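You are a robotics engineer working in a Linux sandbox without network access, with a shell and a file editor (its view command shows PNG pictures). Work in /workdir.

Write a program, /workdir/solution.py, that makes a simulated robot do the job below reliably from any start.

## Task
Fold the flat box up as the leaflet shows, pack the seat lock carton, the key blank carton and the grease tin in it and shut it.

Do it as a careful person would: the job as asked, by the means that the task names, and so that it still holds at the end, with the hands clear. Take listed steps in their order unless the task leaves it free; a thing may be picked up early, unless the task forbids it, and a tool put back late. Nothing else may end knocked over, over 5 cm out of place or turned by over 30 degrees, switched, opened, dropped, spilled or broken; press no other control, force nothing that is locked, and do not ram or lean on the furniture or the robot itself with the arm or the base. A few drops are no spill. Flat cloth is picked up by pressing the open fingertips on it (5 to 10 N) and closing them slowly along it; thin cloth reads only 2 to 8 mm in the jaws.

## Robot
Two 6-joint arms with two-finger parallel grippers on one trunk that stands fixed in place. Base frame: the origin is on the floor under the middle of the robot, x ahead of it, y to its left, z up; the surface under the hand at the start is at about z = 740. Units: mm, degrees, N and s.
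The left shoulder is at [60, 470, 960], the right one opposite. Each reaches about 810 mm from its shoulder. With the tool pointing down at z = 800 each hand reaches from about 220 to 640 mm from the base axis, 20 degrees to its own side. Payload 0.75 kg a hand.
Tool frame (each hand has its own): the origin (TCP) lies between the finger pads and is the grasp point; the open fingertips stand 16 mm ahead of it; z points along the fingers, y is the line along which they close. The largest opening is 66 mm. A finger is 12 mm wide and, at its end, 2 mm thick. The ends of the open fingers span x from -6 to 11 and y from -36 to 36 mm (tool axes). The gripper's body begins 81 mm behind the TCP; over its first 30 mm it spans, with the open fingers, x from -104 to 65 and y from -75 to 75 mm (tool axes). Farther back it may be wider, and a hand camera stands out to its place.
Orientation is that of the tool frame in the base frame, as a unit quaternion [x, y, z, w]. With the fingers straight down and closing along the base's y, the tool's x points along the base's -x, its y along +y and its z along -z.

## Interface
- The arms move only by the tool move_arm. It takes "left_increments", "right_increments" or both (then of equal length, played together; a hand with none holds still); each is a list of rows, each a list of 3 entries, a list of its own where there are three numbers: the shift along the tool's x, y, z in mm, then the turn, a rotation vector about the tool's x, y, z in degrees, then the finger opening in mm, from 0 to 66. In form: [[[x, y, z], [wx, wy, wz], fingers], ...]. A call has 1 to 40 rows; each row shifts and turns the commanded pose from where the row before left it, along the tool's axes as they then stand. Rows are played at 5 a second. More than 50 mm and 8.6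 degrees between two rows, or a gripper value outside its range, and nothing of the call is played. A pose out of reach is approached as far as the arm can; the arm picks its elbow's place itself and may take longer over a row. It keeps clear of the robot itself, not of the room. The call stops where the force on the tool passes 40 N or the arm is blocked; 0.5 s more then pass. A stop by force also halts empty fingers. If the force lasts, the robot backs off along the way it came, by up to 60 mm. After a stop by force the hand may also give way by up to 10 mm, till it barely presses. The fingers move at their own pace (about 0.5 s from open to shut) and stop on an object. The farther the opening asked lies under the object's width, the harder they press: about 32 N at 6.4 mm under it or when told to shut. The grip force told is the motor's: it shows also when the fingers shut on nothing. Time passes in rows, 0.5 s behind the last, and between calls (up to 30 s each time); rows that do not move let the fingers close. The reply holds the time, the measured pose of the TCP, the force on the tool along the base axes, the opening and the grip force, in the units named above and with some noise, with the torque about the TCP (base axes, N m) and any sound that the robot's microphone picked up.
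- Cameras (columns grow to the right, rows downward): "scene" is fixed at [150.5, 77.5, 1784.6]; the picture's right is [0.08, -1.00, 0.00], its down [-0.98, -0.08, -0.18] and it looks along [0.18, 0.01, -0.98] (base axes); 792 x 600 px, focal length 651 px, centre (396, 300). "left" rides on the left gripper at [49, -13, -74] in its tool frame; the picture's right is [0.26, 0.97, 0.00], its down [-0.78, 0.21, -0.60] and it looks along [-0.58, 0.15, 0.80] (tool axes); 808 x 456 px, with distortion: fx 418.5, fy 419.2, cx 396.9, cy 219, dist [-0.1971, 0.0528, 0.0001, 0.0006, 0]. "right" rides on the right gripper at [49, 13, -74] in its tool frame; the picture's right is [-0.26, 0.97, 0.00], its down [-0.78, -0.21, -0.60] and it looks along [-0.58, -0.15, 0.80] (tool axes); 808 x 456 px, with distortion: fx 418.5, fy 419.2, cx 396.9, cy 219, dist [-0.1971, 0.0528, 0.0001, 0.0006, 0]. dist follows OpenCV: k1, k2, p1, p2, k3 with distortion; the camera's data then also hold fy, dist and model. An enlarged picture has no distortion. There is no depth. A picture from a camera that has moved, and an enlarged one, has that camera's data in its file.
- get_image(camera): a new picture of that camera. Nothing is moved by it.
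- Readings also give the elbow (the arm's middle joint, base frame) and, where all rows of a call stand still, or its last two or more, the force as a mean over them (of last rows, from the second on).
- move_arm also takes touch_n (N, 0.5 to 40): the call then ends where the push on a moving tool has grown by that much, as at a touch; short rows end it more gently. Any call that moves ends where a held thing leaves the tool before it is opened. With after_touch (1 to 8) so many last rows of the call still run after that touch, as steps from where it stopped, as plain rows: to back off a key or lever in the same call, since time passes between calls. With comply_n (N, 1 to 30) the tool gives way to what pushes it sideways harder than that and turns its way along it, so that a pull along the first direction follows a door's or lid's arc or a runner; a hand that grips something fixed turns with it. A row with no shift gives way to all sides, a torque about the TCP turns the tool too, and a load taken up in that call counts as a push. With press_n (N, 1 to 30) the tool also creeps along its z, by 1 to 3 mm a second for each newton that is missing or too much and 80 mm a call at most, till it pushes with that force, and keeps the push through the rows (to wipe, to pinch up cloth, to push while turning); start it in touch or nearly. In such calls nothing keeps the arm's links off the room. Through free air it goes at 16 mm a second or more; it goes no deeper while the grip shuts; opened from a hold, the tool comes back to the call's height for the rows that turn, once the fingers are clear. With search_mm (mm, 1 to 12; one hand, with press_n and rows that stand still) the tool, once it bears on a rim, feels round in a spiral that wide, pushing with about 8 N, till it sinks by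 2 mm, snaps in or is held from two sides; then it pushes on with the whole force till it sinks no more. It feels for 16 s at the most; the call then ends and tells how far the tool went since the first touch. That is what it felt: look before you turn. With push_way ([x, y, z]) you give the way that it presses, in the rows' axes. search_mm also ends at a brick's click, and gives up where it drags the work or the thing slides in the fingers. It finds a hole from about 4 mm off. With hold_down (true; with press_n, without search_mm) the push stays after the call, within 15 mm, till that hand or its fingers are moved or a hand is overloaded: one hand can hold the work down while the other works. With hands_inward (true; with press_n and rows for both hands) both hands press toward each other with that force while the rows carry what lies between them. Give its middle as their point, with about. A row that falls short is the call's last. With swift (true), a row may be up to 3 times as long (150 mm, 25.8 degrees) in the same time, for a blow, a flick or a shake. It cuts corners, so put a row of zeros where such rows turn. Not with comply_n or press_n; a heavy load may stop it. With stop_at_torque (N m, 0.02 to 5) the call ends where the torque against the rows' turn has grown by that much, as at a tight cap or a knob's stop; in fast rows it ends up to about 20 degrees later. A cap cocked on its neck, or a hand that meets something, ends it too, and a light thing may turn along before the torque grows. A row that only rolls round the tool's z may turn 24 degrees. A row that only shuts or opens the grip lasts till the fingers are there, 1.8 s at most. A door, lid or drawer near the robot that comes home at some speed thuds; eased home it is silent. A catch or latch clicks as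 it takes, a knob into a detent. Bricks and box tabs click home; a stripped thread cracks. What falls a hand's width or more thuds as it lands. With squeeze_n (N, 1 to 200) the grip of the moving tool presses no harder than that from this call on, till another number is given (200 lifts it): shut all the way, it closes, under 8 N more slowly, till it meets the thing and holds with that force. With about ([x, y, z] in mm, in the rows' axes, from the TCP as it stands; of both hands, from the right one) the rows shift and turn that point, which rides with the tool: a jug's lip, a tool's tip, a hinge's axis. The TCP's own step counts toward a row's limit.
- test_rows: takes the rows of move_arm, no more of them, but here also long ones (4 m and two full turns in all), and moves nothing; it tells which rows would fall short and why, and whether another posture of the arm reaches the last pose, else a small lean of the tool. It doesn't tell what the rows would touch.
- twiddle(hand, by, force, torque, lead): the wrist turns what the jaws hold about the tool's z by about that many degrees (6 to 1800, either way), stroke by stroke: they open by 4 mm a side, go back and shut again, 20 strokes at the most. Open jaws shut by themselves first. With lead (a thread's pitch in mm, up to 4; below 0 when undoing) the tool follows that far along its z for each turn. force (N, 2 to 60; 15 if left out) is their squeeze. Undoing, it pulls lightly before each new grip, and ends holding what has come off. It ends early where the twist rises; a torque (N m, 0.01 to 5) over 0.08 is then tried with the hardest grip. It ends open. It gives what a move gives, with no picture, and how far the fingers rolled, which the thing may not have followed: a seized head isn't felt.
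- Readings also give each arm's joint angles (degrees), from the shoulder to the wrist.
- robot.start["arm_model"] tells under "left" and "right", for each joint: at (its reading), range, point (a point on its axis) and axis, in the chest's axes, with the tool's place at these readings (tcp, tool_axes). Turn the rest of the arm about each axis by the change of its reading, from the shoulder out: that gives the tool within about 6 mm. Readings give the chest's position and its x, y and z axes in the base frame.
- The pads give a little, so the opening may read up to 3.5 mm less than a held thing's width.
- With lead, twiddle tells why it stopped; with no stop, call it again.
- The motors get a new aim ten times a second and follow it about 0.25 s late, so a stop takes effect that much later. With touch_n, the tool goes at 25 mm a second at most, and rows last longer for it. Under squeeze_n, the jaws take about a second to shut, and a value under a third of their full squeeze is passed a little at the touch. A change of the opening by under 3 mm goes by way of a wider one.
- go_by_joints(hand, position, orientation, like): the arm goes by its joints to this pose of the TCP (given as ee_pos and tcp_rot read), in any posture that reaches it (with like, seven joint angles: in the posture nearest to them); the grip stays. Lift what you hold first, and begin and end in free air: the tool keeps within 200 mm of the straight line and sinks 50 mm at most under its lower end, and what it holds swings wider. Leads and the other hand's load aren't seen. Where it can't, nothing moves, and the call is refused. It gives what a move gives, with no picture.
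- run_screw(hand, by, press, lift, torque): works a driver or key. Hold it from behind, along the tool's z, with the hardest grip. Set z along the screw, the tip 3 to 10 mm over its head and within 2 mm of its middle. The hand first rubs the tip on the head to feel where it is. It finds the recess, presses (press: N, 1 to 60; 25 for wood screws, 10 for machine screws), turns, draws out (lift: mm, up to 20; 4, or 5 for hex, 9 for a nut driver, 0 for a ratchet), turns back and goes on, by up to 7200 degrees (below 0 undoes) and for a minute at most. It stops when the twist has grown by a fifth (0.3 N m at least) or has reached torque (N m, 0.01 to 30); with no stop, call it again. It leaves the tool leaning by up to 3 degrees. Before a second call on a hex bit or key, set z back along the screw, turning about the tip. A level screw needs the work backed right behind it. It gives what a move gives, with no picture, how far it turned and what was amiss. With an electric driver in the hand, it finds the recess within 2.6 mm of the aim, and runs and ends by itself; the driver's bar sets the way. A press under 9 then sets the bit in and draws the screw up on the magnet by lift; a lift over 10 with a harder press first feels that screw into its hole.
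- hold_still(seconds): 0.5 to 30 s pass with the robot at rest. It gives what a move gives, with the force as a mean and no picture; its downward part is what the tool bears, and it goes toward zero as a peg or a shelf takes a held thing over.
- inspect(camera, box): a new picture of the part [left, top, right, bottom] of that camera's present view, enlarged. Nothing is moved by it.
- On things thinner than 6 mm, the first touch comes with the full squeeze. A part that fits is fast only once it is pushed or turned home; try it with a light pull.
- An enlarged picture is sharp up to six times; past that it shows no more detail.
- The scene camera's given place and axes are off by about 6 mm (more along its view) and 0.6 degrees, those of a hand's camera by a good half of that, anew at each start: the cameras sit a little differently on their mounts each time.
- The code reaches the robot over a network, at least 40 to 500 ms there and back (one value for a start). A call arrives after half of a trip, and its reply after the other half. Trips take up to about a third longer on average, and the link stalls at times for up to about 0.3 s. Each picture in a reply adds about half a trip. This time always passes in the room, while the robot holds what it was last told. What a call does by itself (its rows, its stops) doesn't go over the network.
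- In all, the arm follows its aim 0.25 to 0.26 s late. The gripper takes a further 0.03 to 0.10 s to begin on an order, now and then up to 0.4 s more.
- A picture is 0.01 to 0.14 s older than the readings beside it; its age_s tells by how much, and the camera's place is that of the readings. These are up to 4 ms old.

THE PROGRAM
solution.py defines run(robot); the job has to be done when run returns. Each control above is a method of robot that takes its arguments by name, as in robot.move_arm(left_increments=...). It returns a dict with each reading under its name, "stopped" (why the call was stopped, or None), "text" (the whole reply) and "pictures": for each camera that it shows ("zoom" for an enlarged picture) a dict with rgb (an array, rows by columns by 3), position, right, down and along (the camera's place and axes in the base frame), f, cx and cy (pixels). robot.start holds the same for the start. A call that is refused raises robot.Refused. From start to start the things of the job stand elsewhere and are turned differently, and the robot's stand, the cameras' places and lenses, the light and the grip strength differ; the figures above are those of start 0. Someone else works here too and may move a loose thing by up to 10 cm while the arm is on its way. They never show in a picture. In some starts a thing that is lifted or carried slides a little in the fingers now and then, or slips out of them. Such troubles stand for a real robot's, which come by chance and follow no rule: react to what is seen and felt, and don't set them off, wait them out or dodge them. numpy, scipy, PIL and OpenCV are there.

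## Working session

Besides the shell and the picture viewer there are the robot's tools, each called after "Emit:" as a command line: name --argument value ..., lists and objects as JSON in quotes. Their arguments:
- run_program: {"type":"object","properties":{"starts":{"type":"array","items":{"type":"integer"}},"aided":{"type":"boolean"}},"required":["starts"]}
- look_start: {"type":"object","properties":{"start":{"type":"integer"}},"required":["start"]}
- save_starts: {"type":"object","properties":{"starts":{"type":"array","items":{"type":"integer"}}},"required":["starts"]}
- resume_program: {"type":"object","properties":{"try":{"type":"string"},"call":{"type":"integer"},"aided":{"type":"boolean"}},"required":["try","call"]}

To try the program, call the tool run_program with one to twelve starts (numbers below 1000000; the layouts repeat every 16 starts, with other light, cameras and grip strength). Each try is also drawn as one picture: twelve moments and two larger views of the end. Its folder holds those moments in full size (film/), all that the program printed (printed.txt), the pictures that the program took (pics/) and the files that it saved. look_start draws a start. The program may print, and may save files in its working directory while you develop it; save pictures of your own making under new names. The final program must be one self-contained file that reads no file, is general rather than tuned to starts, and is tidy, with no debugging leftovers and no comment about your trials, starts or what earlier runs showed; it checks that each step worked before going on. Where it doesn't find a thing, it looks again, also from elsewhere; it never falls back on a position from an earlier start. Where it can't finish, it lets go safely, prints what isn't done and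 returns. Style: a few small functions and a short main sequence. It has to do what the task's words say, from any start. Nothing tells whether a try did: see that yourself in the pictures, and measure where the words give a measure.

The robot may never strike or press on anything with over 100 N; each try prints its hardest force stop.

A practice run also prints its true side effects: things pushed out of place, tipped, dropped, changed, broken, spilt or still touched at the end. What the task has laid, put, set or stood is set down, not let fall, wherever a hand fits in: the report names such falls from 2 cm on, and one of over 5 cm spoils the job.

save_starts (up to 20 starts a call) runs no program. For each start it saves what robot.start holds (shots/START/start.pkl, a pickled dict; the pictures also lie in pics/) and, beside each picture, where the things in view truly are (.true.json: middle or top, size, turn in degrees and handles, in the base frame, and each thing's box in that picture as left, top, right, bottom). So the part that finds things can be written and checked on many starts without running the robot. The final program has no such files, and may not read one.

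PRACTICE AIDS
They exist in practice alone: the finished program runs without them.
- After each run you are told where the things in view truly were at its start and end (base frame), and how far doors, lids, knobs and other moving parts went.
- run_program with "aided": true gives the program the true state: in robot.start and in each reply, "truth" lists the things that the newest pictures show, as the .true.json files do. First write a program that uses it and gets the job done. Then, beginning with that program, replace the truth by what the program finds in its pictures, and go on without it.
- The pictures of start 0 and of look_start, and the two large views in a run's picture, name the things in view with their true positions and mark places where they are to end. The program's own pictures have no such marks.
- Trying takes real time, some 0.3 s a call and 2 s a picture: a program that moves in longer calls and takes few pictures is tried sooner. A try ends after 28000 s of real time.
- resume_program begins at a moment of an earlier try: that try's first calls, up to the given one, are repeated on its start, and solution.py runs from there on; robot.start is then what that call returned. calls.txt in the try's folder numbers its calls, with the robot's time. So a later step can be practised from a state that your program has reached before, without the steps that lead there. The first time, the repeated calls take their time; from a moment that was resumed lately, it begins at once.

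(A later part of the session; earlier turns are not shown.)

```bash
cd /workdir; cat src/d_skills.py; cat src/e_main.py
```

```text
# ------------------------------------------------------------------------------------------------ folding

class Leaf(NamedTuple):
    """A panel that lies on the table, and the hand that lifts it with the inside of its outer finger."""
    end: int
    hinge: np.ndarray
    out: np.ndarray
    length: float
    axes: np.ndarray
    tilts: tuple  # of the finger toward the hinge, with the panel flat and upright
    opening: float = 60

    def point(self, angle, radius):
        return self.hinge + radius * raised(self.out, angle) - CARD / 2 * raised(self.out, angle + 90)

    def finger(self, point, force=ZERO, angle=0):
        axes = turn(np.interp(angle, (40, 90), self.tilts) * np.cross(Z, self.out)) @ self.axes
        return tip(point, axes, np.interp(angle, (40, 90), (self.opening, 25)), np.sign(axes[:, 1] @ self.out), force)

    def edge(self, angle, below=0, press=0, lift=0):
        """The fingertip some way below the panel's edge, pressing toward the hinge and lifting."""
        point = self.point(angle, self.length) - below * Z if angle < 90 else self.point(angle, self.length - below)
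        force = lift * raised(self.out, angle + 90) - press * raised(self.out, angle)
        return self.finger(np.maximum(point, (-np.inf, -np.inf, 0)), force, angle)

    def meeting(self, press):
        """Down onto the table beside the edge, and along the table against it."""
        return [self.finger(self.point(0, self.length + gap), -down * Z - inward * self.out)
                for gap, down, inward in ((6, 0, 0), (6, 4, 0), (3, 4, 2), (0, 4, 4), (0, 3, .6 * press), (0, 3, press))]


def bite(job, leaf, top=40, press=14):
    """Lifts a flat panel by friction on its edge, far enough that it stays a little off the table."""
    start, lift = leaf.point(0, leaf.length + 6), np.clip(215 / leaf.length, 4.5, 5.5)
    job.reach(leaf.end, leaf.finger(start + 5 * Z))
    job.work(leaf.end, leaf.meeting(press))
    job.work(leaf.end, [leaf.edge(top * k, 0, press, lift * min(1, 1.8 * k)) for k in (.1, .25, .4, .6, .8, 1)])
    held = job.reading[job.arm(leaf.end).name + "_grip_force"] > 1
    job.work(leaf.end, [leaf.edge(top, 0, press / 2, lift / 2), leaf.edge(top), leaf.edge(top).moved(12 * leaf.out),
                        leaf.finger(start + 10 * Z), leaf.finger(start + 4 * Z)])
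    return held


def overbend(job, leaf, name, limit):
    """Bends a panel up and over to an angle, and lets it spring back."""
    def pushing(angle, share=1):
        known = (8, 16, 25, 45, 55, 70, 90, 100)
        return leaf.edge(angle, np.interp(angle, known, (4, 5, 5, 5, 6, 8, 11, 11)),
                         share * np.interp(angle, known, (8, 8, 7, 5, 3, 1, 0, 0)),
                         share * np.interp(angle, known, (1, 3, 4, 4, 4, 3, 3, 4)))

    begin = job.box[name] - 5
    if begin < 15:
        if not bite(job, leaf):
            bite(job, leaf, press=15.5)
        job.work(leaf.end, leaf.meeting(8))
    else:
        job.reach(leaf.end, pushing(begin, 0).moved(8 * leaf.out))
    job.work(leaf.end, [pushing(angle) for angle in (8, 16, 25, 35, 45, 55, 70, 90) if angle > min(begin, 89)])
    job.work(leaf.end, [pushing(angle) for angle in np.linspace(90, limit, 2 + (limit - 90) // 10)] + [pushing(limit, 1.3)])
    job.work(leaf.end, [pushing(angle, 0) for angle in np.linspace(limit, 0.58 * limit - 25, 7)])
    job.shift(leaf.end, 60 * Z)


def hold_down(job, end, x, y, lean=33, force=15):
    job.hold(end, tip((x, y, CARD), across(-end * lean)), force)


def side_leaf(sign, x, y, length, lean):
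    """A panel that is hinged along y. The hand leans more on the far side, for reach."""
    return Leaf(LID, np.array([x * sign, y, CARD / 2]), sign * X, length, along(LID, lean + 6 * sign), (5.5, 5.5))


def raise_side(job, name):
    sign = SIDES[name.split()[0]]
    hold_down(job, FRONT, -45 * sign, 5 + 12 * sign, 36)
    overbend(job, side_leaf(sign, 81.5, 15 + 10 * sign, 47, 30), name, 142)


def crease_wing(job, name):
    sign = SIDES[name.split()[0]]
    hold_down(job, FRONT, -35 * sign, 185, 38)
    overbend(job, side_leaf(sign, 76.9, 198, 39.1, 25), name, 176)


def crease_flap(job, name):
    """Creases the flap only so far that its spring will hold the shut lid down."""
    hold_down(job, FRONT, 0, 152, 28, 12)
    overbend(job, Leaf(LID, np.array([0, 244, CARD / 2]), Y, 38.6, DOWN, (8, 20)), name, 100)


def turn_ear(job, name):
    """Sweeps an ear inward with the shut fingers; once the sides stand fast, right round against its side."""
    out, end = SIDES[name.split()[0]] * X, FRONT if "front" in name else LID
    axes, limit = along(end, 22 if job.locked else 25), 174 if job.locked else 140
    fingers = np.array([(x, y * (1.5 + .456 * back), -back) for back in (0, 29)
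                        for x in (-5 - .4 * back, 5 + .18 * back) for y in (1, -1)]) @ axes.T

    def sweep(angle, force, gap=0):
        side = 90 if job.locked else np.interp(angle, (-20, 0, 40, 90, 140), (70, 72, 82, 76, 72))
        cos, sin = cos_sin(angle)
        inward = raised(out, side + 90)
        onward, outside = cos * end * Y + sin * inward, sin * end * Y - cos * inward
        point = (81.5 * out + 65.7 * end * Y + CARD / 2 * Z + 19 * raised(out, side)
                 + np.interp(angle, (0, 90, 170), (36, 41, 45)) * onward)
        return tip(point + (CARD / 2 + gap - (fingers @ outside).min()) * outside, axes, force=-force * outside, toward=ZERO)

    if job.locked:
        hold_wall_top(job, 33)
    else:
        hold_down(job, -end, 0, -38 * end, 35)
    begin = job.box[name] - 10
    job.reach(end, sweep(begin - 10, 0, 2))
    job.work(end, [sweep(angle, 1.4) for angle in np.linspace(begin, limit, 2 + int(limit - begin) // 13)]
             + [sweep(limit, 3 if job.locked else 1.4)])
    job.work(end, [sweep(angle, 0, 1) for angle in np.linspace(limit, 0.6 * limit - 27, 6)])
    job.shift(end, 60 * Z)


def hold_wall_top(job, lean):
    job.hold(FRONT, tip((0, -65, 50), along(FRONT, lean), 60), 12)


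def on_panel(end, angles, radius, outside=CARD / 2):
    """A point on the outside of a panel in the row at one end of the base, and that panel's inward normal."""
    lengths = (47, 127.8 if end == LID else 6.9)[:len(angles) - 1] + (radius,)
    slopes = np.cumsum(angles)
    inward = raised(end * Y, slopes[-1] + 90)
    reach = sum(length * raised(end * Y, slope) for length, slope in zip(lengths, slopes))
    return np.array([0, 69.15 * end, CARD / 2]) + reach - outside * inward, inward


def curl_front(job, name):
    """Curls the wall top and the inner wall up into a hook. The front wall is held flat, so that it is the
    wall top's crease that bears the most."""
    strip = Leaf(FRONT, np.array([0, -111, CARD / 2]), -Y, 56, DOWN, (12, 12), 40)
    hook = strip._replace(hinge=np.array([0, -118, 3.5]))

    def under(angle, depth, lift=0, press=0):
        cos, sin = cos_sin(max(0, 50 - angle))
        normal = raised(-Y, angle + 90)
        point = np.maximum(hook.point(angle, 49 - depth * cos) - depth * sin * normal, (0, -np.inf, 1))
        return tip(point, across(45), 20, -1, lift * normal - press * raised(-Y, angle))

    hold_down(job, LID, 0, -86, 45)
    if job.box["top"] < 8 and not bite(job, strip, 34, 13):
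        bite(job, strip, 34, 14.5)
    job.reach(FRONT, tip((0, -192, 4), across(45), 20, -1))
    job.work(FRONT, [tip((0, y, 1), across(45), 20, -1, (0, forward, 0)) for y, forward in ((-180, 0), (-170, 0), (-162, 1))]
             + [under(*row) for row in ((14, 10, 1.5, 3), (22, 12, 2.5, 2), (30, 15, 3, 1.5), (38, 18, 3.5, 1),
                                        (46, 20, 4, 0), (55, 20, 4.5))])
    job.work(FRONT, [under(angle, depth, 3.5) for angle, depth in ((66, 18), (80, 16), (94, 14), (106, 13), (118, 13))])
    job.work(FRONT, [under(angle, 11) for angle in (105, 90, 75, 60, 48)] + [under(46, depth) for depth in (0, -15)])


def raise_front(job, name):
    """Slips a finger under the hook and swings the front wall up, the other finger passing over it."""
    def outer(y, z, lean=35, forward=0, upward=0, width=66):
        return tip((0, y, z), across(lean), width, -1, (0, forward, upward))

    def under(angle, radius, *rest):
        return outer(*on_panel(FRONT, [angle], radius)[0][1:], *rest)

    hold_down(job, LID, 0, 35)
    beside = min(-135, on_panel(FRONT, [job.box[panel] for panel in ("front", "top", "inner")], 47)[0][1] - 18)
    job.reach(FRONT, outer(beside, 12))
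    job.work(FRONT, [outer(max(y, beside), z) for y, z in ((-150, 9), (-140, 5), (-130, 3))] + [outer(-122, 2.5, 35, 1)])
    job.work(FRONT, [under(*row) for row in ((3, 49, 35, 4, 1), (6, 47, 35, 4, 2.5), (12, 45, 35, 3.5, 3),
                                             (20, 42, 35, 3, 3), (30, 39, 35, 2.5, 3))])
    job.work(FRONT, [under(angle, 37, lean, 3 * cos_sin(angle)[1] + 1, 3 * cos_sin(angle)[0] - 1)
                     for angle, lean in ((42, 32), (54, 29), (66, 26), (78, 24), (90, 24), (102, 24))])
    job.work(FRONT, [under(angle, radius, 22) for angle, radius in ((95, 46), (82, 50), (68, 54), (56, 58))]
             + [outer(*row) for row in ((-110, 60, 22), (-116, 78, 22), (-120, 100, 18), (-124, 125, 18))])


def hold_sides_upright(job):
    """Lays a finger on each back ear and presses them down and together, which pulls both sides upright."""
    pointing = along(LID, 68)[:, 2]

    def on_ears(near, far, over_near, over_far, press_near, press_far, y=81):
        ears = [81.5 * sign * X + y * Y + 57 * raised(sign * X, angle + 39.7) + (CARD / 2 + over) * Z
                for sign, angle, over in ((-1, near, over_near), (1, far, over_far))]
        span = ears[1] - ears[0]
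        closing = unit(span - pointing * (span @ pointing))
        axes = np.stack([np.cross(closing, pointing), closing, pointing], 1)
        return Way(np.mean(ears, 0) - axes @ (17.3, 0, -37), axes, min(66, np.linalg.norm(span) - 50),
                   -(press_near + press_far) * Z, np.average(ears, 0, (press_near + 1e-3, press_far + 1e-3)))

    job.reach(LID, on_ears(66, 86, 10, 24, 0, 0))
    for rows in (((66, 86, 5, 19, 0, 0), (66, 86, 1, 15, 1, 0), (66, 86, 0, 14, 3, 0)),
                 ((71, 81, 0, 12, 3, 0), (76, 76, 0, 9.5, 3, 0), (81, 71, 0, 7, 3, 0), (86, 66, 0, 5, 3, 0)),
                 ((86, 66, 0, 2, 3, 0), (86, 66, 0, 0, 3, 1), (86, 66, 0, 0, 3, 3)),
                 ((86, 71, 0, 0, 3, 3, 80), (86, 76, 0, 0, 3, 3, 79), (86, 81, 0, 0, 3, 3, 78), (86, 86, 0, 0, 3, 3, 77)),
                 ((90, 90, 0, 0, 3, 3, 76), (94, 94, 0, 0, 3, 3, 75), (97, 97, 0, 0, 3, 3, 74))):
        job.work(LID, [on_ears(*row) for row in rows])
    job.keep_holding(LID, {f"{side} {part}": 88 for side in SIDES for part in ("side", "front ear")})
    if min(job.box[side + " side"] for side in SIDES) < 79:
        raise Setback("a side has not come upright")


def lock_front(job, name):
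    """Rolls the hook over the front ears and pinches the double wall till its tabs click into the base."""
    def pinch(point, lean):
        """The opening at which the outer finger just touches the top of the upright front wall."""
        corner = across(lean).T @ (np.array([0, -70.5, 48.5]) - point)
        return 0.096 * min(0, corner[2]) - corner[1]

    def roll(front, curl, radius, lean, gap, force):
        top = min(0.8 * curl, 90)
        point, inward = on_panel(FRONT, (front, top, curl - top), radius)
        wall, normal = on_panel(FRONT, [front], 0)
        width = max((point - wall) @ normal / cos_sin(front + lean - 90)[0], pinch(point, lean) if lean < 5 else 0)
        return tip(point, across(lean), min(width + gap, 52), 1, force * inward)

    def press(y, z, lean, gap, force):
        return tip((0, y, z), across(lean), pinch((0, y, z), lean) + gap, 1, -force * Z)

    hold_sides_upright(job)
    job.reach(FRONT, tip((0, -130, 68), across(25), 52, 1))
    job.work(FRONT, [tip((0, -115, 69), across(25), 52, 1)] + [roll(*row) for row in (
        (42, 55, 33, 25, 30, 0), (49, 62, 33, 25, 20, 1), (56, 68, 34, 25, 15, 1.5), (63, 74, 34, 25, 10, 2),
        (70, 79, 35, 24, 6, 2.5), (76, 84, 36, 20, 4, 3))])
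    job.work(FRONT, [roll(82, 92, 37, 14, 3, 3), roll(88, 100, 37, 8, 2, 3)])
    arm = job.arm(FRONT)
    for ways in ([roll(90, 112, 36, 3, 0, 3), roll(90, 125, 36, -2, -1, 3)],
                 [press(-37, 24, -4, -1, 5), press(-41, 20, -6, -1, 7), press(-44, 17, -6, -1, 8)],
                 [press(-44, 12, -6, -1, 10), press(-44, 7, -6, -1, 12), press(-44, CARD, -6, -1, 12)],
                 [press(-48, CARD, -6, -1, 6), press(-52, CARD, -6, -1, 4)],
                 [press(-55, CARD, -6, -2, 4), press(-58, CARD, -6, -3, 4)],
                 [press(-63, CARD, -6, -4, 4)] * 2, [press(-60, CARD, -6, 0, 4)] * 3, [press(-56, CARD, -6, 1, 4)] * 3):
        job.play({arm: [job.box.world(way) for way in ways]})
    job.play({arm: [arm.way.moved(ZERO)._replace(width=30)] * 3})
    job.shift(FRONT, 70 * Z)


def raise_back(job, name):
    """Pulls the lid up by its flap, so that the card creases at the foot of the back wall and not at the lid."""
    def at_flap(back, flap, width=0, pull=0, radius=26):
        lid = min(0.3 * back, 5)
        force = pull * raised(Y, back) + min(pull, 1) * raised(Y, back + 90)
        return tip(on_panel(LID, (back, lid, flap), radius, 0)[0], across(back + lid + flap - 90), width, 0, force, inset=8)

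    hold_down(job, FRONT, 0, 15, 19, 11)
    back, flap = job.box["back"], job.box["flap"]
    job.reach(LID, at_flap(back, flap, 22, radius=62))
    job.move(LID, at_flap(back, flap, 22), 12)
    job.grip(job.arm(LID), 0)
    job.work(LID, [at_flap(angle, np.interp(angle, (38, 54, 70), (flap, 40, 28)), pull=1.5)
                   for angle in (3, 8, 14, 22, 30, 38, 46, 54, 62, 70) if angle > back])
    job.work(LID, [at_flap(*angles) for angles in ((62, 36), (54, 44), (46, 52), (38, 52), (32, 50))])
    job.grip(job.arm(LID), 25)
    job.move(LID, at_flap(32, 50, 25, radius=75))


def swing_lid(job):
    """Pushes the lid up from behind till the back wall stands, and on till the wings have entered."""
    def behind(back, lid, radius, gap, lean, force):
        point, inward = on_panel(LID, (back, lid), radius, gap)
        return tip(point, along(LID, lean), force=force * inward, toward=inward)

    back, lid = job.box["back"], job.box["lid"]
    job.reach(LID, behind(back - 2, lid, 175, 8, 65, 0))
    rows = ((28, 2, 112, 4, 65, .3), (38, 3, 110, 2, 65, .5), (48, 4, 108, 1.4, 65, .7), (58, 5, 106, 1.4, 62, .8),
            (68, 6, 102, 1.4, 59, 1), (78, 7, 102, 1.4, 56, 1), (86, 8, 102, 1.4, 53, 1), (91, 12, 102, 1.4, 50, 1),
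            (90, 22, 102, 1.4, 48, 1), (90, 32, 102, 1.4, 48, 1), (89, 42, 96, 1.4, 48, 1), (89, 49, 93, 1.4, 49, 1))
    job.work(LID, [behind(back - 4, lid, radius, 8, 65, 0) for radius in (150, 115)]
             + [behind(*row) for row in rows if row[0] + row[1] > back + lid] + [behind(89, 55, 90, 1.4, 50, 1)])


def tuck_flap(job):
    """Folds the flap in with one finger and presses the lid home with the other, the back wall propped."""
    def straddle(slope, flap, radius, lean, back=85, gap=CARD / 2, share=1, down=0):
        point, inward = on_panel(LID, (back, slope - back, flap), radius, gap)
        cos, sin = cos_sin(flap)
        folding = share * 120 * np.clip((flap - 42) / 48, 0, 1) / radius  # from the creases' moments, 120 N mm
        lowering = share * (120 - folding * (radius + 128 * cos)) / (128 * sin)
        force = folding * inward + lowering * raised(Y, slope + flap) - down * Z
        return tip(point, across(lean), 31, -1, force, inset=1)

    def on_lid(slope, lean, down, forward=0, width=48, gap=CARD / 2):
        return tip(on_panel(LID, (86, slope - 86), 104, gap)[0], across(lean), width, 1, (0, forward, -down))

    def prop(y, z, force=ZERO):
        return tip((0, y, z), along(LID, 45), 50, force=force, toward=-Y)

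    def together(ways):
        job.play({job.arm(FRONT): [job.box.world(way) for way in ways],
                  job.arm(LID): [job.box.world(prop(72, 36, -way.force * [.7, .7, 0])) for way in ways]})

    job.holder = None
    job.shift(FRONT, 25 * Z - 45 * Y)
    job.move(FRONT, straddle(144, 41, 28, 40, 89, 24).moved(-35 * Y))
    job.move(FRONT, straddle(144, 41, 28, 40, 89, 13))
    job.work(FRONT, [straddle(144, 41, 28, 40, 89, 6, 0), straddle(144, 44, 28, 40, 89, share=.3),
                     straddle(145, 50, 28, 40, 88, share=.6), straddle(146, 57, 28, 40, 86)])
    job.shift(LID, 25 * Y + 20 * Z)
    for y, z in ((95, 85), (82, 40), (73, 36)):
        job.move(LID, prop(y, z))
    together([straddle(146, *row) for row in ((67, 27, 35), (77, 26, 30), (87, 25, 25), (97, 24, 22), (106, 24, 20))])
    together([straddle(slope, flap, 24, lean, down=.5) for slope, flap, lean in ((151, 106, 24), (156, 106, 29), (160, 105, 33))])
    together([straddle(164, 103, 24, 37, down=.8), straddle(168, 100, 24, 40, down=.8)])
    together([on_lid(168, 32, 2, 3, 33), on_lid(168, 24, 2, 1.5, 37), on_lid(168, 15, 2, 0, 42), on_lid(168, 6, 2)])
    together([on_lid(172, 3, 3), on_lid(176, 0, 4), on_lid(179, 0, 5), on_lid(180, 0, 5)])
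    together([on_lid(180, 0, 2), on_lid(179, 0, 0), on_lid(179, 0, 0, gap=10), on_lid(179, 0, 0, gap=40)])
    job.shift(LID, 30 * Y + 40 * Z)


def shut_lid(job, name):
    hold_wall_top(job, 45)
    swing_lid(job)
    tuck_flap(job)


# ------------------------------------------------------------------------------------------------ the job

class Fold(NamedTuple):
    """An action, where the box lies for it, the angle that a panel must keep after it, and the angles expected."""
    action: object
    y: float
    panel: str
    least: float
    expected: dict


def each_side(action, y, part, least, expected):
    return [Fold(action, y, f"{side} {part}", least, {f"{side} {part}": expected}) for side in SIDES]


TRAY_FOLDS = [*each_side(raise_side, TRAY_Y, "side", 55, 70),
              *each_side(turn_ear, TRAY_Y, "back ear", 55, 70),
              *each_side(turn_ear, TRAY_Y, "front ear", 55, 70),
              Fold(curl_front, TRAY_Y, "top", 42, {"top": 60}),
              Fold(raise_front, TRAY_Y, "front", 38, {"front": 47}),
              Fold(lock_front, TRAY_Y, "front", 83, {"front": 90, "top": 88, "inner": 92})]
LID_FOLDS = [*each_side(turn_ear, TRAY_Y, "back ear", 80, 90),
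             *each_side(crease_wing, LID_Y, "wing", 80, 92),
             Fold(crease_flap, LID_Y, "flap", 30, {"flap": 44}),
             Fold(raise_back, LID_Y, "back", 15, {"back": 24})]
SHUTTING = Fold(shut_lid, LID_Y, "lid", 80, {"back": 88, "lid": 90, "flap": 88})
PLACES = {"grease tin": ((36, -15), (-36, -15)), "key blank carton": ((36, -15), (-36, -15)),
          "seat lock carton": ((0, 37),)}


def fold(job, step):
    """Repeats an action, with the box in its place, till the pictures show its panel folded far enough."""
    for attempt in range(4):
        if job.box[step.panel] >= step.least:
            return
        try:
            bring(job, step.y, SLACK * (0.7 if attempt else 1))
            step.action(job, step.panel)
            job.release()
        except Setback as setback:
            print(f"Folding the {step.panel}: {setback}")
            job.withdraw()
        job.look(step.expected)
    if job.box[step.panel] < step.least:
        raise Unfinished(f"the {step.panel} does not stay folded")


def lock(job):
    """Notes that the tabs now hold the front and side walls square."""
    job.locked = {"front", "top", "inner", *(f"{side} {part}" for side in SIDES for part in ("side", "front ear"))}
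    job.box = job.box.changed(dict.fromkeys(job.locked, 90.0))


def pack(job, item):
    """Sets an item on a free place in the box, till it is seen to lie there."""
    places = [place for place in PLACES[item.name] if place not in job.packed.values()]
    for _ in range(5):
        try:
            bring(job, PACK_Y)
            found = search(job, item)
            job.look()
            goals = {place: item._replace(place=job.box.origin + job.box.axes @ (*place, CARD), yaw=job.box["yaw"])
                     for place in places}
            seen = transfer(job, found, goals.values())
            for place, goal in goals.items():
                if seen and np.linalg.norm(seen.place - goal.place) < 12:
                    job.packed[item.name] = place
                    return
        except Setback as setback:
            print(f"Packing the {item.name}: {setback}")
            job.withdraw()
    raise Unfinished(f"the {item.name} is not in the box")


def run(robot):
    job = Job(robot)
    try:
        calibrate(job)
        for step in TRAY_FOLDS:
            fold(job, step)
        lock(job)
        for step in LID_FOLDS:
            fold(job, step)
        for item in ITEMS:
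            pack(job, item)
        fold(job, SHUTTING)
        job.park()
        print("The box is folded, packed and shut.")
    except (Unfinished, Setback, robot.Refused) as reason:
        job.withdraw()
        missing = [f"the {item.name} is not packed" for item in ITEMS if item.name not in job.packed]
        print(f"Not done ({reason}):", ", ".join(["the box is not folded"] * (not job.locked) + missing
                                                 + ["the lid is not shut"]))
```

```bash
cd /workdir; cat src/z_dev.py; cat build; cat dv.py; cat ed.py; ls runs | tail -12
```

```text
# ================================================================ development wrapper
import pickle, base64, time, traceback
np.set_printoptions(precision=1, suppress=True, linewidth=220)
SHORT={'flat box':'box','flat box inner wall':'inner','flat box wall top':'top','flat box front wall':'front','flat box back wall':'back','flat box lid':'lid','flat box lid flap':'flap'}
DEV=dict(track=[],calls=0,log={},snaps={},job=None,T=None,brief=[],peek=False,stop=None)
def say(*a): print(*a)
def brief(s): DEV['brief'].append(s); print('>>',s)
def true_box(truth,lid):
    T={t['name']:t for t in truth}
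    if 'flat box' not in T: return None
    flip=abs((T['flat box']['yaw']+180)%360-180)>90
    names=dict(SHORT)
    for a,n in (('left','far' if flip else 'near'),('right','near' if flip else 'far')):
        for k,v in (('side','side'),('front ear','front ear'),('back ear','back ear'),('lid wing','wing')): names[f'flat box {a} {k}']=n+' '+v
    T={names.get(k,k):t for k,t in T.items()}; l=-1 if flip else 1
    P={'front':(0,-69.1),'back':(0,69.2),'far side':(81.5,0),'near side':(-81.5,0)}
    if abs(T.get('back',{}).get('now',9))<3: P['lid']=(0,116.2)
    if abs(T.get('front',{}).get('now',9))<3: P['top']=(0,-116); P['inner']=(0,-122.9)
    A=[(0,0)];Q=[T['box']['centre'][:2]]
    for k,v in P.items():
        if k in T: A.append((v[0],v[1]*l)); Q.append(T[k]['pivot'][:2])
    A=np.array(A,float)@[1,1j]; Q=np.array(Q,float)@[1,1j]
    z=((Q-Q.mean())*np.conj(A-A.mean())).sum()+3000*np.exp(1j*np.radians(T['box']['yaw']+180*flip)); z/=abs(z); c=Q.mean()-z*A.mean()
    return dict(x=c.real,y=c.imag,yaw=np.degrees(np.angle(z)),tilt=T['box'].get('tilt',0),**{k:t['now'] for k,t in T.items() if 'now' in t and k in PANELS})
def abbr(k): return ''.join(w[0] for w in k.split()).upper() if ' ' in k else k
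def show(t,box=None):
    if not t: return 'no truth'
    s=f"({t['x']:.0f},{t['y']:.0f},{t['yaw']:.1f})"+(f" tilt{t['tilt']:.0f}" if t['tilt']>1 else '')
    if box: s+=f" err({box['x']-t['x']:.1f},{box['y']-t['y']:.1f},{box['yaw']-t['yaw']:.1f})"
    return s+' '+' '.join(f"{abbr(k)}{t[k]:.0f}"+(f"/{box[k]:.0f}" if box and abs(box[k]-t[k])>2.5 else '') for k in PANELS if k in t and (abs(t[k])>1.5 or (box and box[k]>2)))
class Proxy:
    def __init__(s,robot): s.r=robot; s.start=robot.start; s.Refused=robot.Refused
    def __getattr__(s,name):
        if name.startswith('_'): raise AttributeError(name)
        def call(**kw):
            r=getattr(s.r,name)(**kw); DEV['calls']+=1; DEV['clock']=r.get('clock') or DEV.get('clock')
            if r.get('pictures'):
                DEV['log'][DEV['calls']]={k:({c:{a:b for a,b in p.items() if a!='rgb'} for c,p in v.items()} if k=='pictures' else v) for k,v in r.items()}; DEV['log'][DEV['calls']]['reading']={k:v for k,v in DEV['job'].reading.items() if k not in ('pictures','truth','text')}
                if 'truth' in r and ('zoom' in r['pictures'] or 'scene' in r['pictures']): DEV['T']=true_box(r['truth'],1) or DEV['T']
            if name=='move_arm':
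                DEV['track'].append((DEV['calls'],list(kw),DEV.get('act'),[(a.joints,a.heading,a.bias,a.inverse(*a.commanded),a.inverse(*a.read(r)),a.way.force,r[a.name+'_wrist_force'],a.unsure) for a in DEV['job'].arms]))
                for l in r['text'].split('\n'):
                    if not l.startswith(('left_','right_','clock','chest','left joints','right joints','stops so far')) and l.strip(): say('  NOTE',DEV['calls'],l[:200])
            return r
        return call
def wrap(owner,name,before=None,after=None):
    f=getattr(owner,name) if owner else globals()[name]
    def g(*a,**k):
        if before: before(*a,**k)
        r=f(*a,**k)
        if after: after(r,*a,**k)
        return r
    g.__name__=name
    setattr(owner,name,g) if owner else globals().__setitem__(name,g)
def state(job):
    return dict(arms=[{k:(tuple(v) if k=='way' else v) for k,v in a.__dict__.items()} for a in job.arms],stand=job.stand.error,scene=(job.scene[0].shape,tuple(job.scene[1])),
                box=job.box and (job.box.lid,job.box.state),locked=job.locked,packed=dict(job.packed),holder=job.holder and job.holder.name,hold_way=job.hold_way and tuple(job.hold_way),calls=DEV['calls'],
                extra={k:v for k,v in job.__dict__.items() if k not in ('arms','stand','scene','box','locked','packed','holder','hold_way','robot','reading')})
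def snap(job,tag):
    DEV['snaps'][DEV['calls'],tag]=pickle.dumps(state(job))
def restore(job,s):
    for a,d in zip(job.arms,s['arms']): a.__dict__.update(d); a.way=Way(*d['way'])
    job.stand.error=s['stand']; job.scene=(np.zeros(s['scene'][0],np.uint8),Camera(*s['scene'][1])); job.box=s['box'] and Box(*s['box']); job.locked=s['locked']; job.packed=s['packed']
    job.holder=next((a for a in job.arms if a.name==s['holder']),None); job.hold_way=s['hold_way'] and Way(*s['hold_way']); DEV['calls']=s['calls']; job.__dict__.update(s['extra'])
_init=Job.__init__
def init(job,robot):
    if RESUME: robot.start=dict(robot.start,pictures={'scene':dict(rgb=None,f=1,cx=0,cy=0,position=[0,0,0],right=X,down=Y,along=Z)})
    _init(job,robot); DEV['job']=job
    if RESUME: restore(job,pickle.loads(base64.b64decode(RESUME)))
Job.__init__=init
if RESUME and pickle.loads(base64.b64decode(RESUME))['box']: calibrate=lambda job:None
def looked(r,job,*a,**k):
    DEV['last']=show(DEV['T'],job.box) if DEV['T'] else show(dict(job.box.state,tilt=0)); say('  look',DEV['calls'],'hold' if job.holder else '',DEV['last'])
wrap(Job,'look',lambda job,expected=None,**k:DEV['log'].__setitem__(('look',DEV['calls']),(state(job),expected)),looked)
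def begin(job,step):
    name=step.panel if isinstance(step,Fold) else step.name; DEV['t0']=DEV['calls']; DEV['act']=getattr(step,'action',pack).__name__; DEV['tries']=0
    if DEV['stop'] and DEV['stop']==(getattr(step,'action',pack).__name__,name)[:len(DEV['stop'])]: raise Unfinished('dev stop')
    say('==',DEV['calls'],getattr(step,'action',pack).__name__,name)
def done(r,job,step):
    if DEV['calls']>DEV['t0']:
        k=step.panel if isinstance(step,Fold) else None; T=DEV['T'] or {}
        DEV['brief'].append((f"{abbr(k)}={T.get(k,-1):.0f}/{job.box[k]:.0f}" if k else step.name[:4])+(f"x{DEV['tries']}" if DEV['tries']>1 else ''))
wrap(None,'fold',begin,done); wrap(None,'pack',begin,done)
def brought(job,y,*a): snap(job,'bring'); DEV['tries']+=1; say('  bring',DEV['calls'])
wrap(None,'bring',brought)
def calibrated(r,job):
    say('cal',DEV['calls'],show(DEV['T'],job.box))
    for m in (job.stand,*job.arms): say(m.name,m.error)
wrap(None,'calibrate',None,calibrated)
for _n in ('slide','drag'): wrap(None,_n,lambda job,goal,_n=_n:(say('  '+_n,DEV['calls'],job.box.origin[:2],round(job.box['yaw']),'->',goal.origin[:2],round(goal['yaw'])),DEV['brief'].append(_n)))
wrap(None,'transfer',lambda job,item,goals:say('  transfer',DEV['calls'],item.name,item.place,round(item.yaw),'->',[g.place for g in goals]),lambda r,*a:say('   seen',r and (r.place,round(r.yaw))))
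wrap(None,'bite',None,lambda r,job,leaf,*a,**k:say('  bite',DEV['calls'],r) or (r or DEV['brief'].append('slip')))
wrap(Job,'withdraw',lambda job:DEV['brief'].append('SETBACK@%d'%DEV['calls']))
def worked(r,job,paths,carrying=False):
    if any(np.any(w.force) for ways in paths.values() for w in ways) and DEV['peek'] and (DEV['peek'] is True or DEV.get('act') in DEV['peek']):
        rd=job.reading; o=''
        for arm in paths:
            p=arm.true_pose(arm.inverse(*arm.read(rd)),arm.error)[0]; o+=f" {arm.name[0]} e{p-arm.way.place} F{np.round(rd[arm.name+'_wrist_force'])} w{rd[arm.name+'_width']:.0f}/{rd[arm.name+'_grip_force']:.0f}"
        job.close_up(); say('     ',DEV['calls'],o,'|',show(DEV['T']))
def hands(job,paths,carrying=False):
    n=max(len(v) for v in paths.values())
    for i in range(n):
        w=[paths[a][min(i,len(paths[a])-1)] if a in paths else a.way for a in job.arms]
        if np.linalg.norm(w[0].place-w[1].place)<260:
            g=handsep(w[0][:3],w[1][:3])
            if g[0]<4: say('  NEAR',DEV['calls'],g); DEV['brief'].append(f'NEAR{g[0]:.0f}'); break
wrap(Rig,'play',hands if CHECK else None,worked)
_run=run
def run(robot):
    DEV.update(OPTIONS)
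    try: globals().get('experiment',_run)(Proxy(robot))
    except Exception: traceback.print_exc(file=__import__('sys').stdout)
    finally:
        if not OFFLINE: pickle.dump(dict(log=DEV['log'],snaps=DEV['snaps'],track=DEV['track']),open('dev.pkl','wb'))
        print('BRIEF',DEV['calls'],f'cpu{time.process_time():.0f}',DEV.get('clock'),' '.join(DEV['brief']),'|',DEV.get('last'))
#!/usr/bin/env python3
"""./build final | ./build dev [peek] [stop=action[,panel]] [resume=RUN:CALL] [exp=file] [check]"""
import sys,glob,pickle,base64,os
os.chdir('/workdir'); a=dict((x.split('=',1)+[True])[:2] for x in sys.argv[1:])
s=''.join(open(f).read() for f in sorted(glob.glob('src/[a-y]_*.py')))
if 'final' not in a:
    res=None
    if 'resume' in a:
        run,call=a['resume'].split(':'); d=glob.glob(f'runs/{run}*')[0]; snaps=pickle.load(open(d+'/dev.pkl','rb'))['snaps']
        key=max(k for k in snaps if k[0]<=int(call)); res=base64.b64encode(snaps[key]).decode(); print('resume',os.path.basename(d),key)
    opt=dict(peek=a.get('peek',False),stop=tuple(a['stop'].split(',')) if 'stop' in a else None)
    s+=f"\nRESUME={res!r}\nOPTIONS={opt!r}\nCHECK={'check' in a}\nOFFLINE=False\n"+open('col.py').read().split('def panel_frames')[0]+open('src/z_dev.py').read()
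    if 'exp' in a: s+=open(a['exp']).read()
open(a.get('out','solution.py'),'w').write(s)
# offline helpers: load the program and a run's logged pictures
import glob,pickle,json,os,sys,time
for f in sorted(glob.glob('/workdir/src/[a-y]_*.py')): exec(compile(open(f).read(),f,'exec'))
RESUME=None;OPTIONS={};CHECK=False;OFFLINE=True
exec(open('/workdir/col.py').read().split('def panel_frames')[0])
_s=open('/workdir/src/z_dev.py').read(); exec(_s.split('class Proxy')[0]); exec('def state'+_s.split('def state')[1].split('_init=')[0])
class Run:
    def __init__(s,name):
        s.d=glob.glob(f'/workdir/runs/{name}*')[0]; D=pickle.load(open(s.d+'/dev.pkl','rb')); s.log=D['log']; s.snaps=D['snaps']; s.D=D
        fs=sorted((f for f in glob.glob(s.d+'/pics/*.png') if not os.path.basename(f).startswith('000')),key=lambda f:int(os.path.basename(f).split('_')[0]))
        s.calls=sorted(k for k in s.log if isinstance(k,int)); s.file=dict(zip(s.calls[::-1],fs[::-1])); s.looks=sorted(k[1] for k in s.log if not isinstance(k,int) and k[0]=='look')
    def job(s,st):
        j=Job.__new__(Job); j.arms=[Arm.__new__(Arm) for _ in 'lr']; j.stand=Stand(); restore(j,st); return j
    def job_at(s,call):
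        ks=[k for k in s.snaps if k[0]<=call]; return s.job(pickle.loads(s.snaps[max(ks) if ks else min(s.snaps)]))
    def picture(s,call):
        (cam,p),=s.log[call]['pictures'].items(); assert cam in s.file[call],(cam,s.file[call]); return cam,dict(p,rgb=cv2.imread(s.file[call])[...,::-1].copy())
    def shot(s,call,job):
        cam,p=s.picture(call); return Shot({a.name:a for a in job.arms}.get(cam,job.stand),p,s.log[call]['reading'])
def draw(view,box=None,items=(),color=(0,255,0)):
    im=view.rgb[...,::-1].copy()
    if box is not None:
        for c in box.slabs(): cv2.polylines(im,[np.int32(16*view.camera.project(c[1::2]))],True,color,1,cv2.LINE_AA,4)
    for it in items:
        if it: cv2.polylines(im,[cv2.convexHull(np.int32(16*view.camera.project(it.corners())))],True,(255,0,255),1,cv2.LINE_AA,4)
    return im
def sheet(ims,cols,scale=1,out='/workdir/pics/m.png'):
    ims=[cv2.resize(i,None,fx=scale,fy=scale,interpolation=cv2.INTER_AREA) for i in ims]; h=max(i.shape[0] for i in ims); w=max(i.shape[1] for i in ims)
    S=np.zeros((h*((len(ims)+cols-1)//cols),w*cols,3),np.uint8)
    for k,i in enumerate(ims): S[k//cols*h:k//cols*h+i.shape[0],k%cols*w:k%cols*w+i.shape[1]]=i if i.ndim==3 else i[...,None]
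    cv2.imwrite(out,S)
def sub(p,*pairs):
    p='/workdir/src/'+[f for f in sorted(__import__('os').listdir('/workdir/src')) if f[0]==p][0]; s=open(p).read()
    for a,b in pairs:
        assert s.count(a)==1,(p,s.count(a),a); s=s.replace(a,b)
    open(p,'w').write(s)
def func(p,name,text):
    """replace a top-level function or class"""
    import re
    p='/workdir/src/'+[f for f in sorted(__import__('os').listdir('/workdir/src')) if f[0]==p][0]; s=open(p).read()
    m=re.search(rf'^(def|class) {name}\b.*?(?=\n\n\n\S|\n*\Z)',s,re.S|re.M); assert m,name
    open(p,'w').write(s[:m.start()]+text.strip('\n')+s[m.end():])
050_start0
051_start0
052_start0
053_start0
054_start0
055_start0
056_start0
057_start0
058_start0
058_start3
058_start4
058_start5
```

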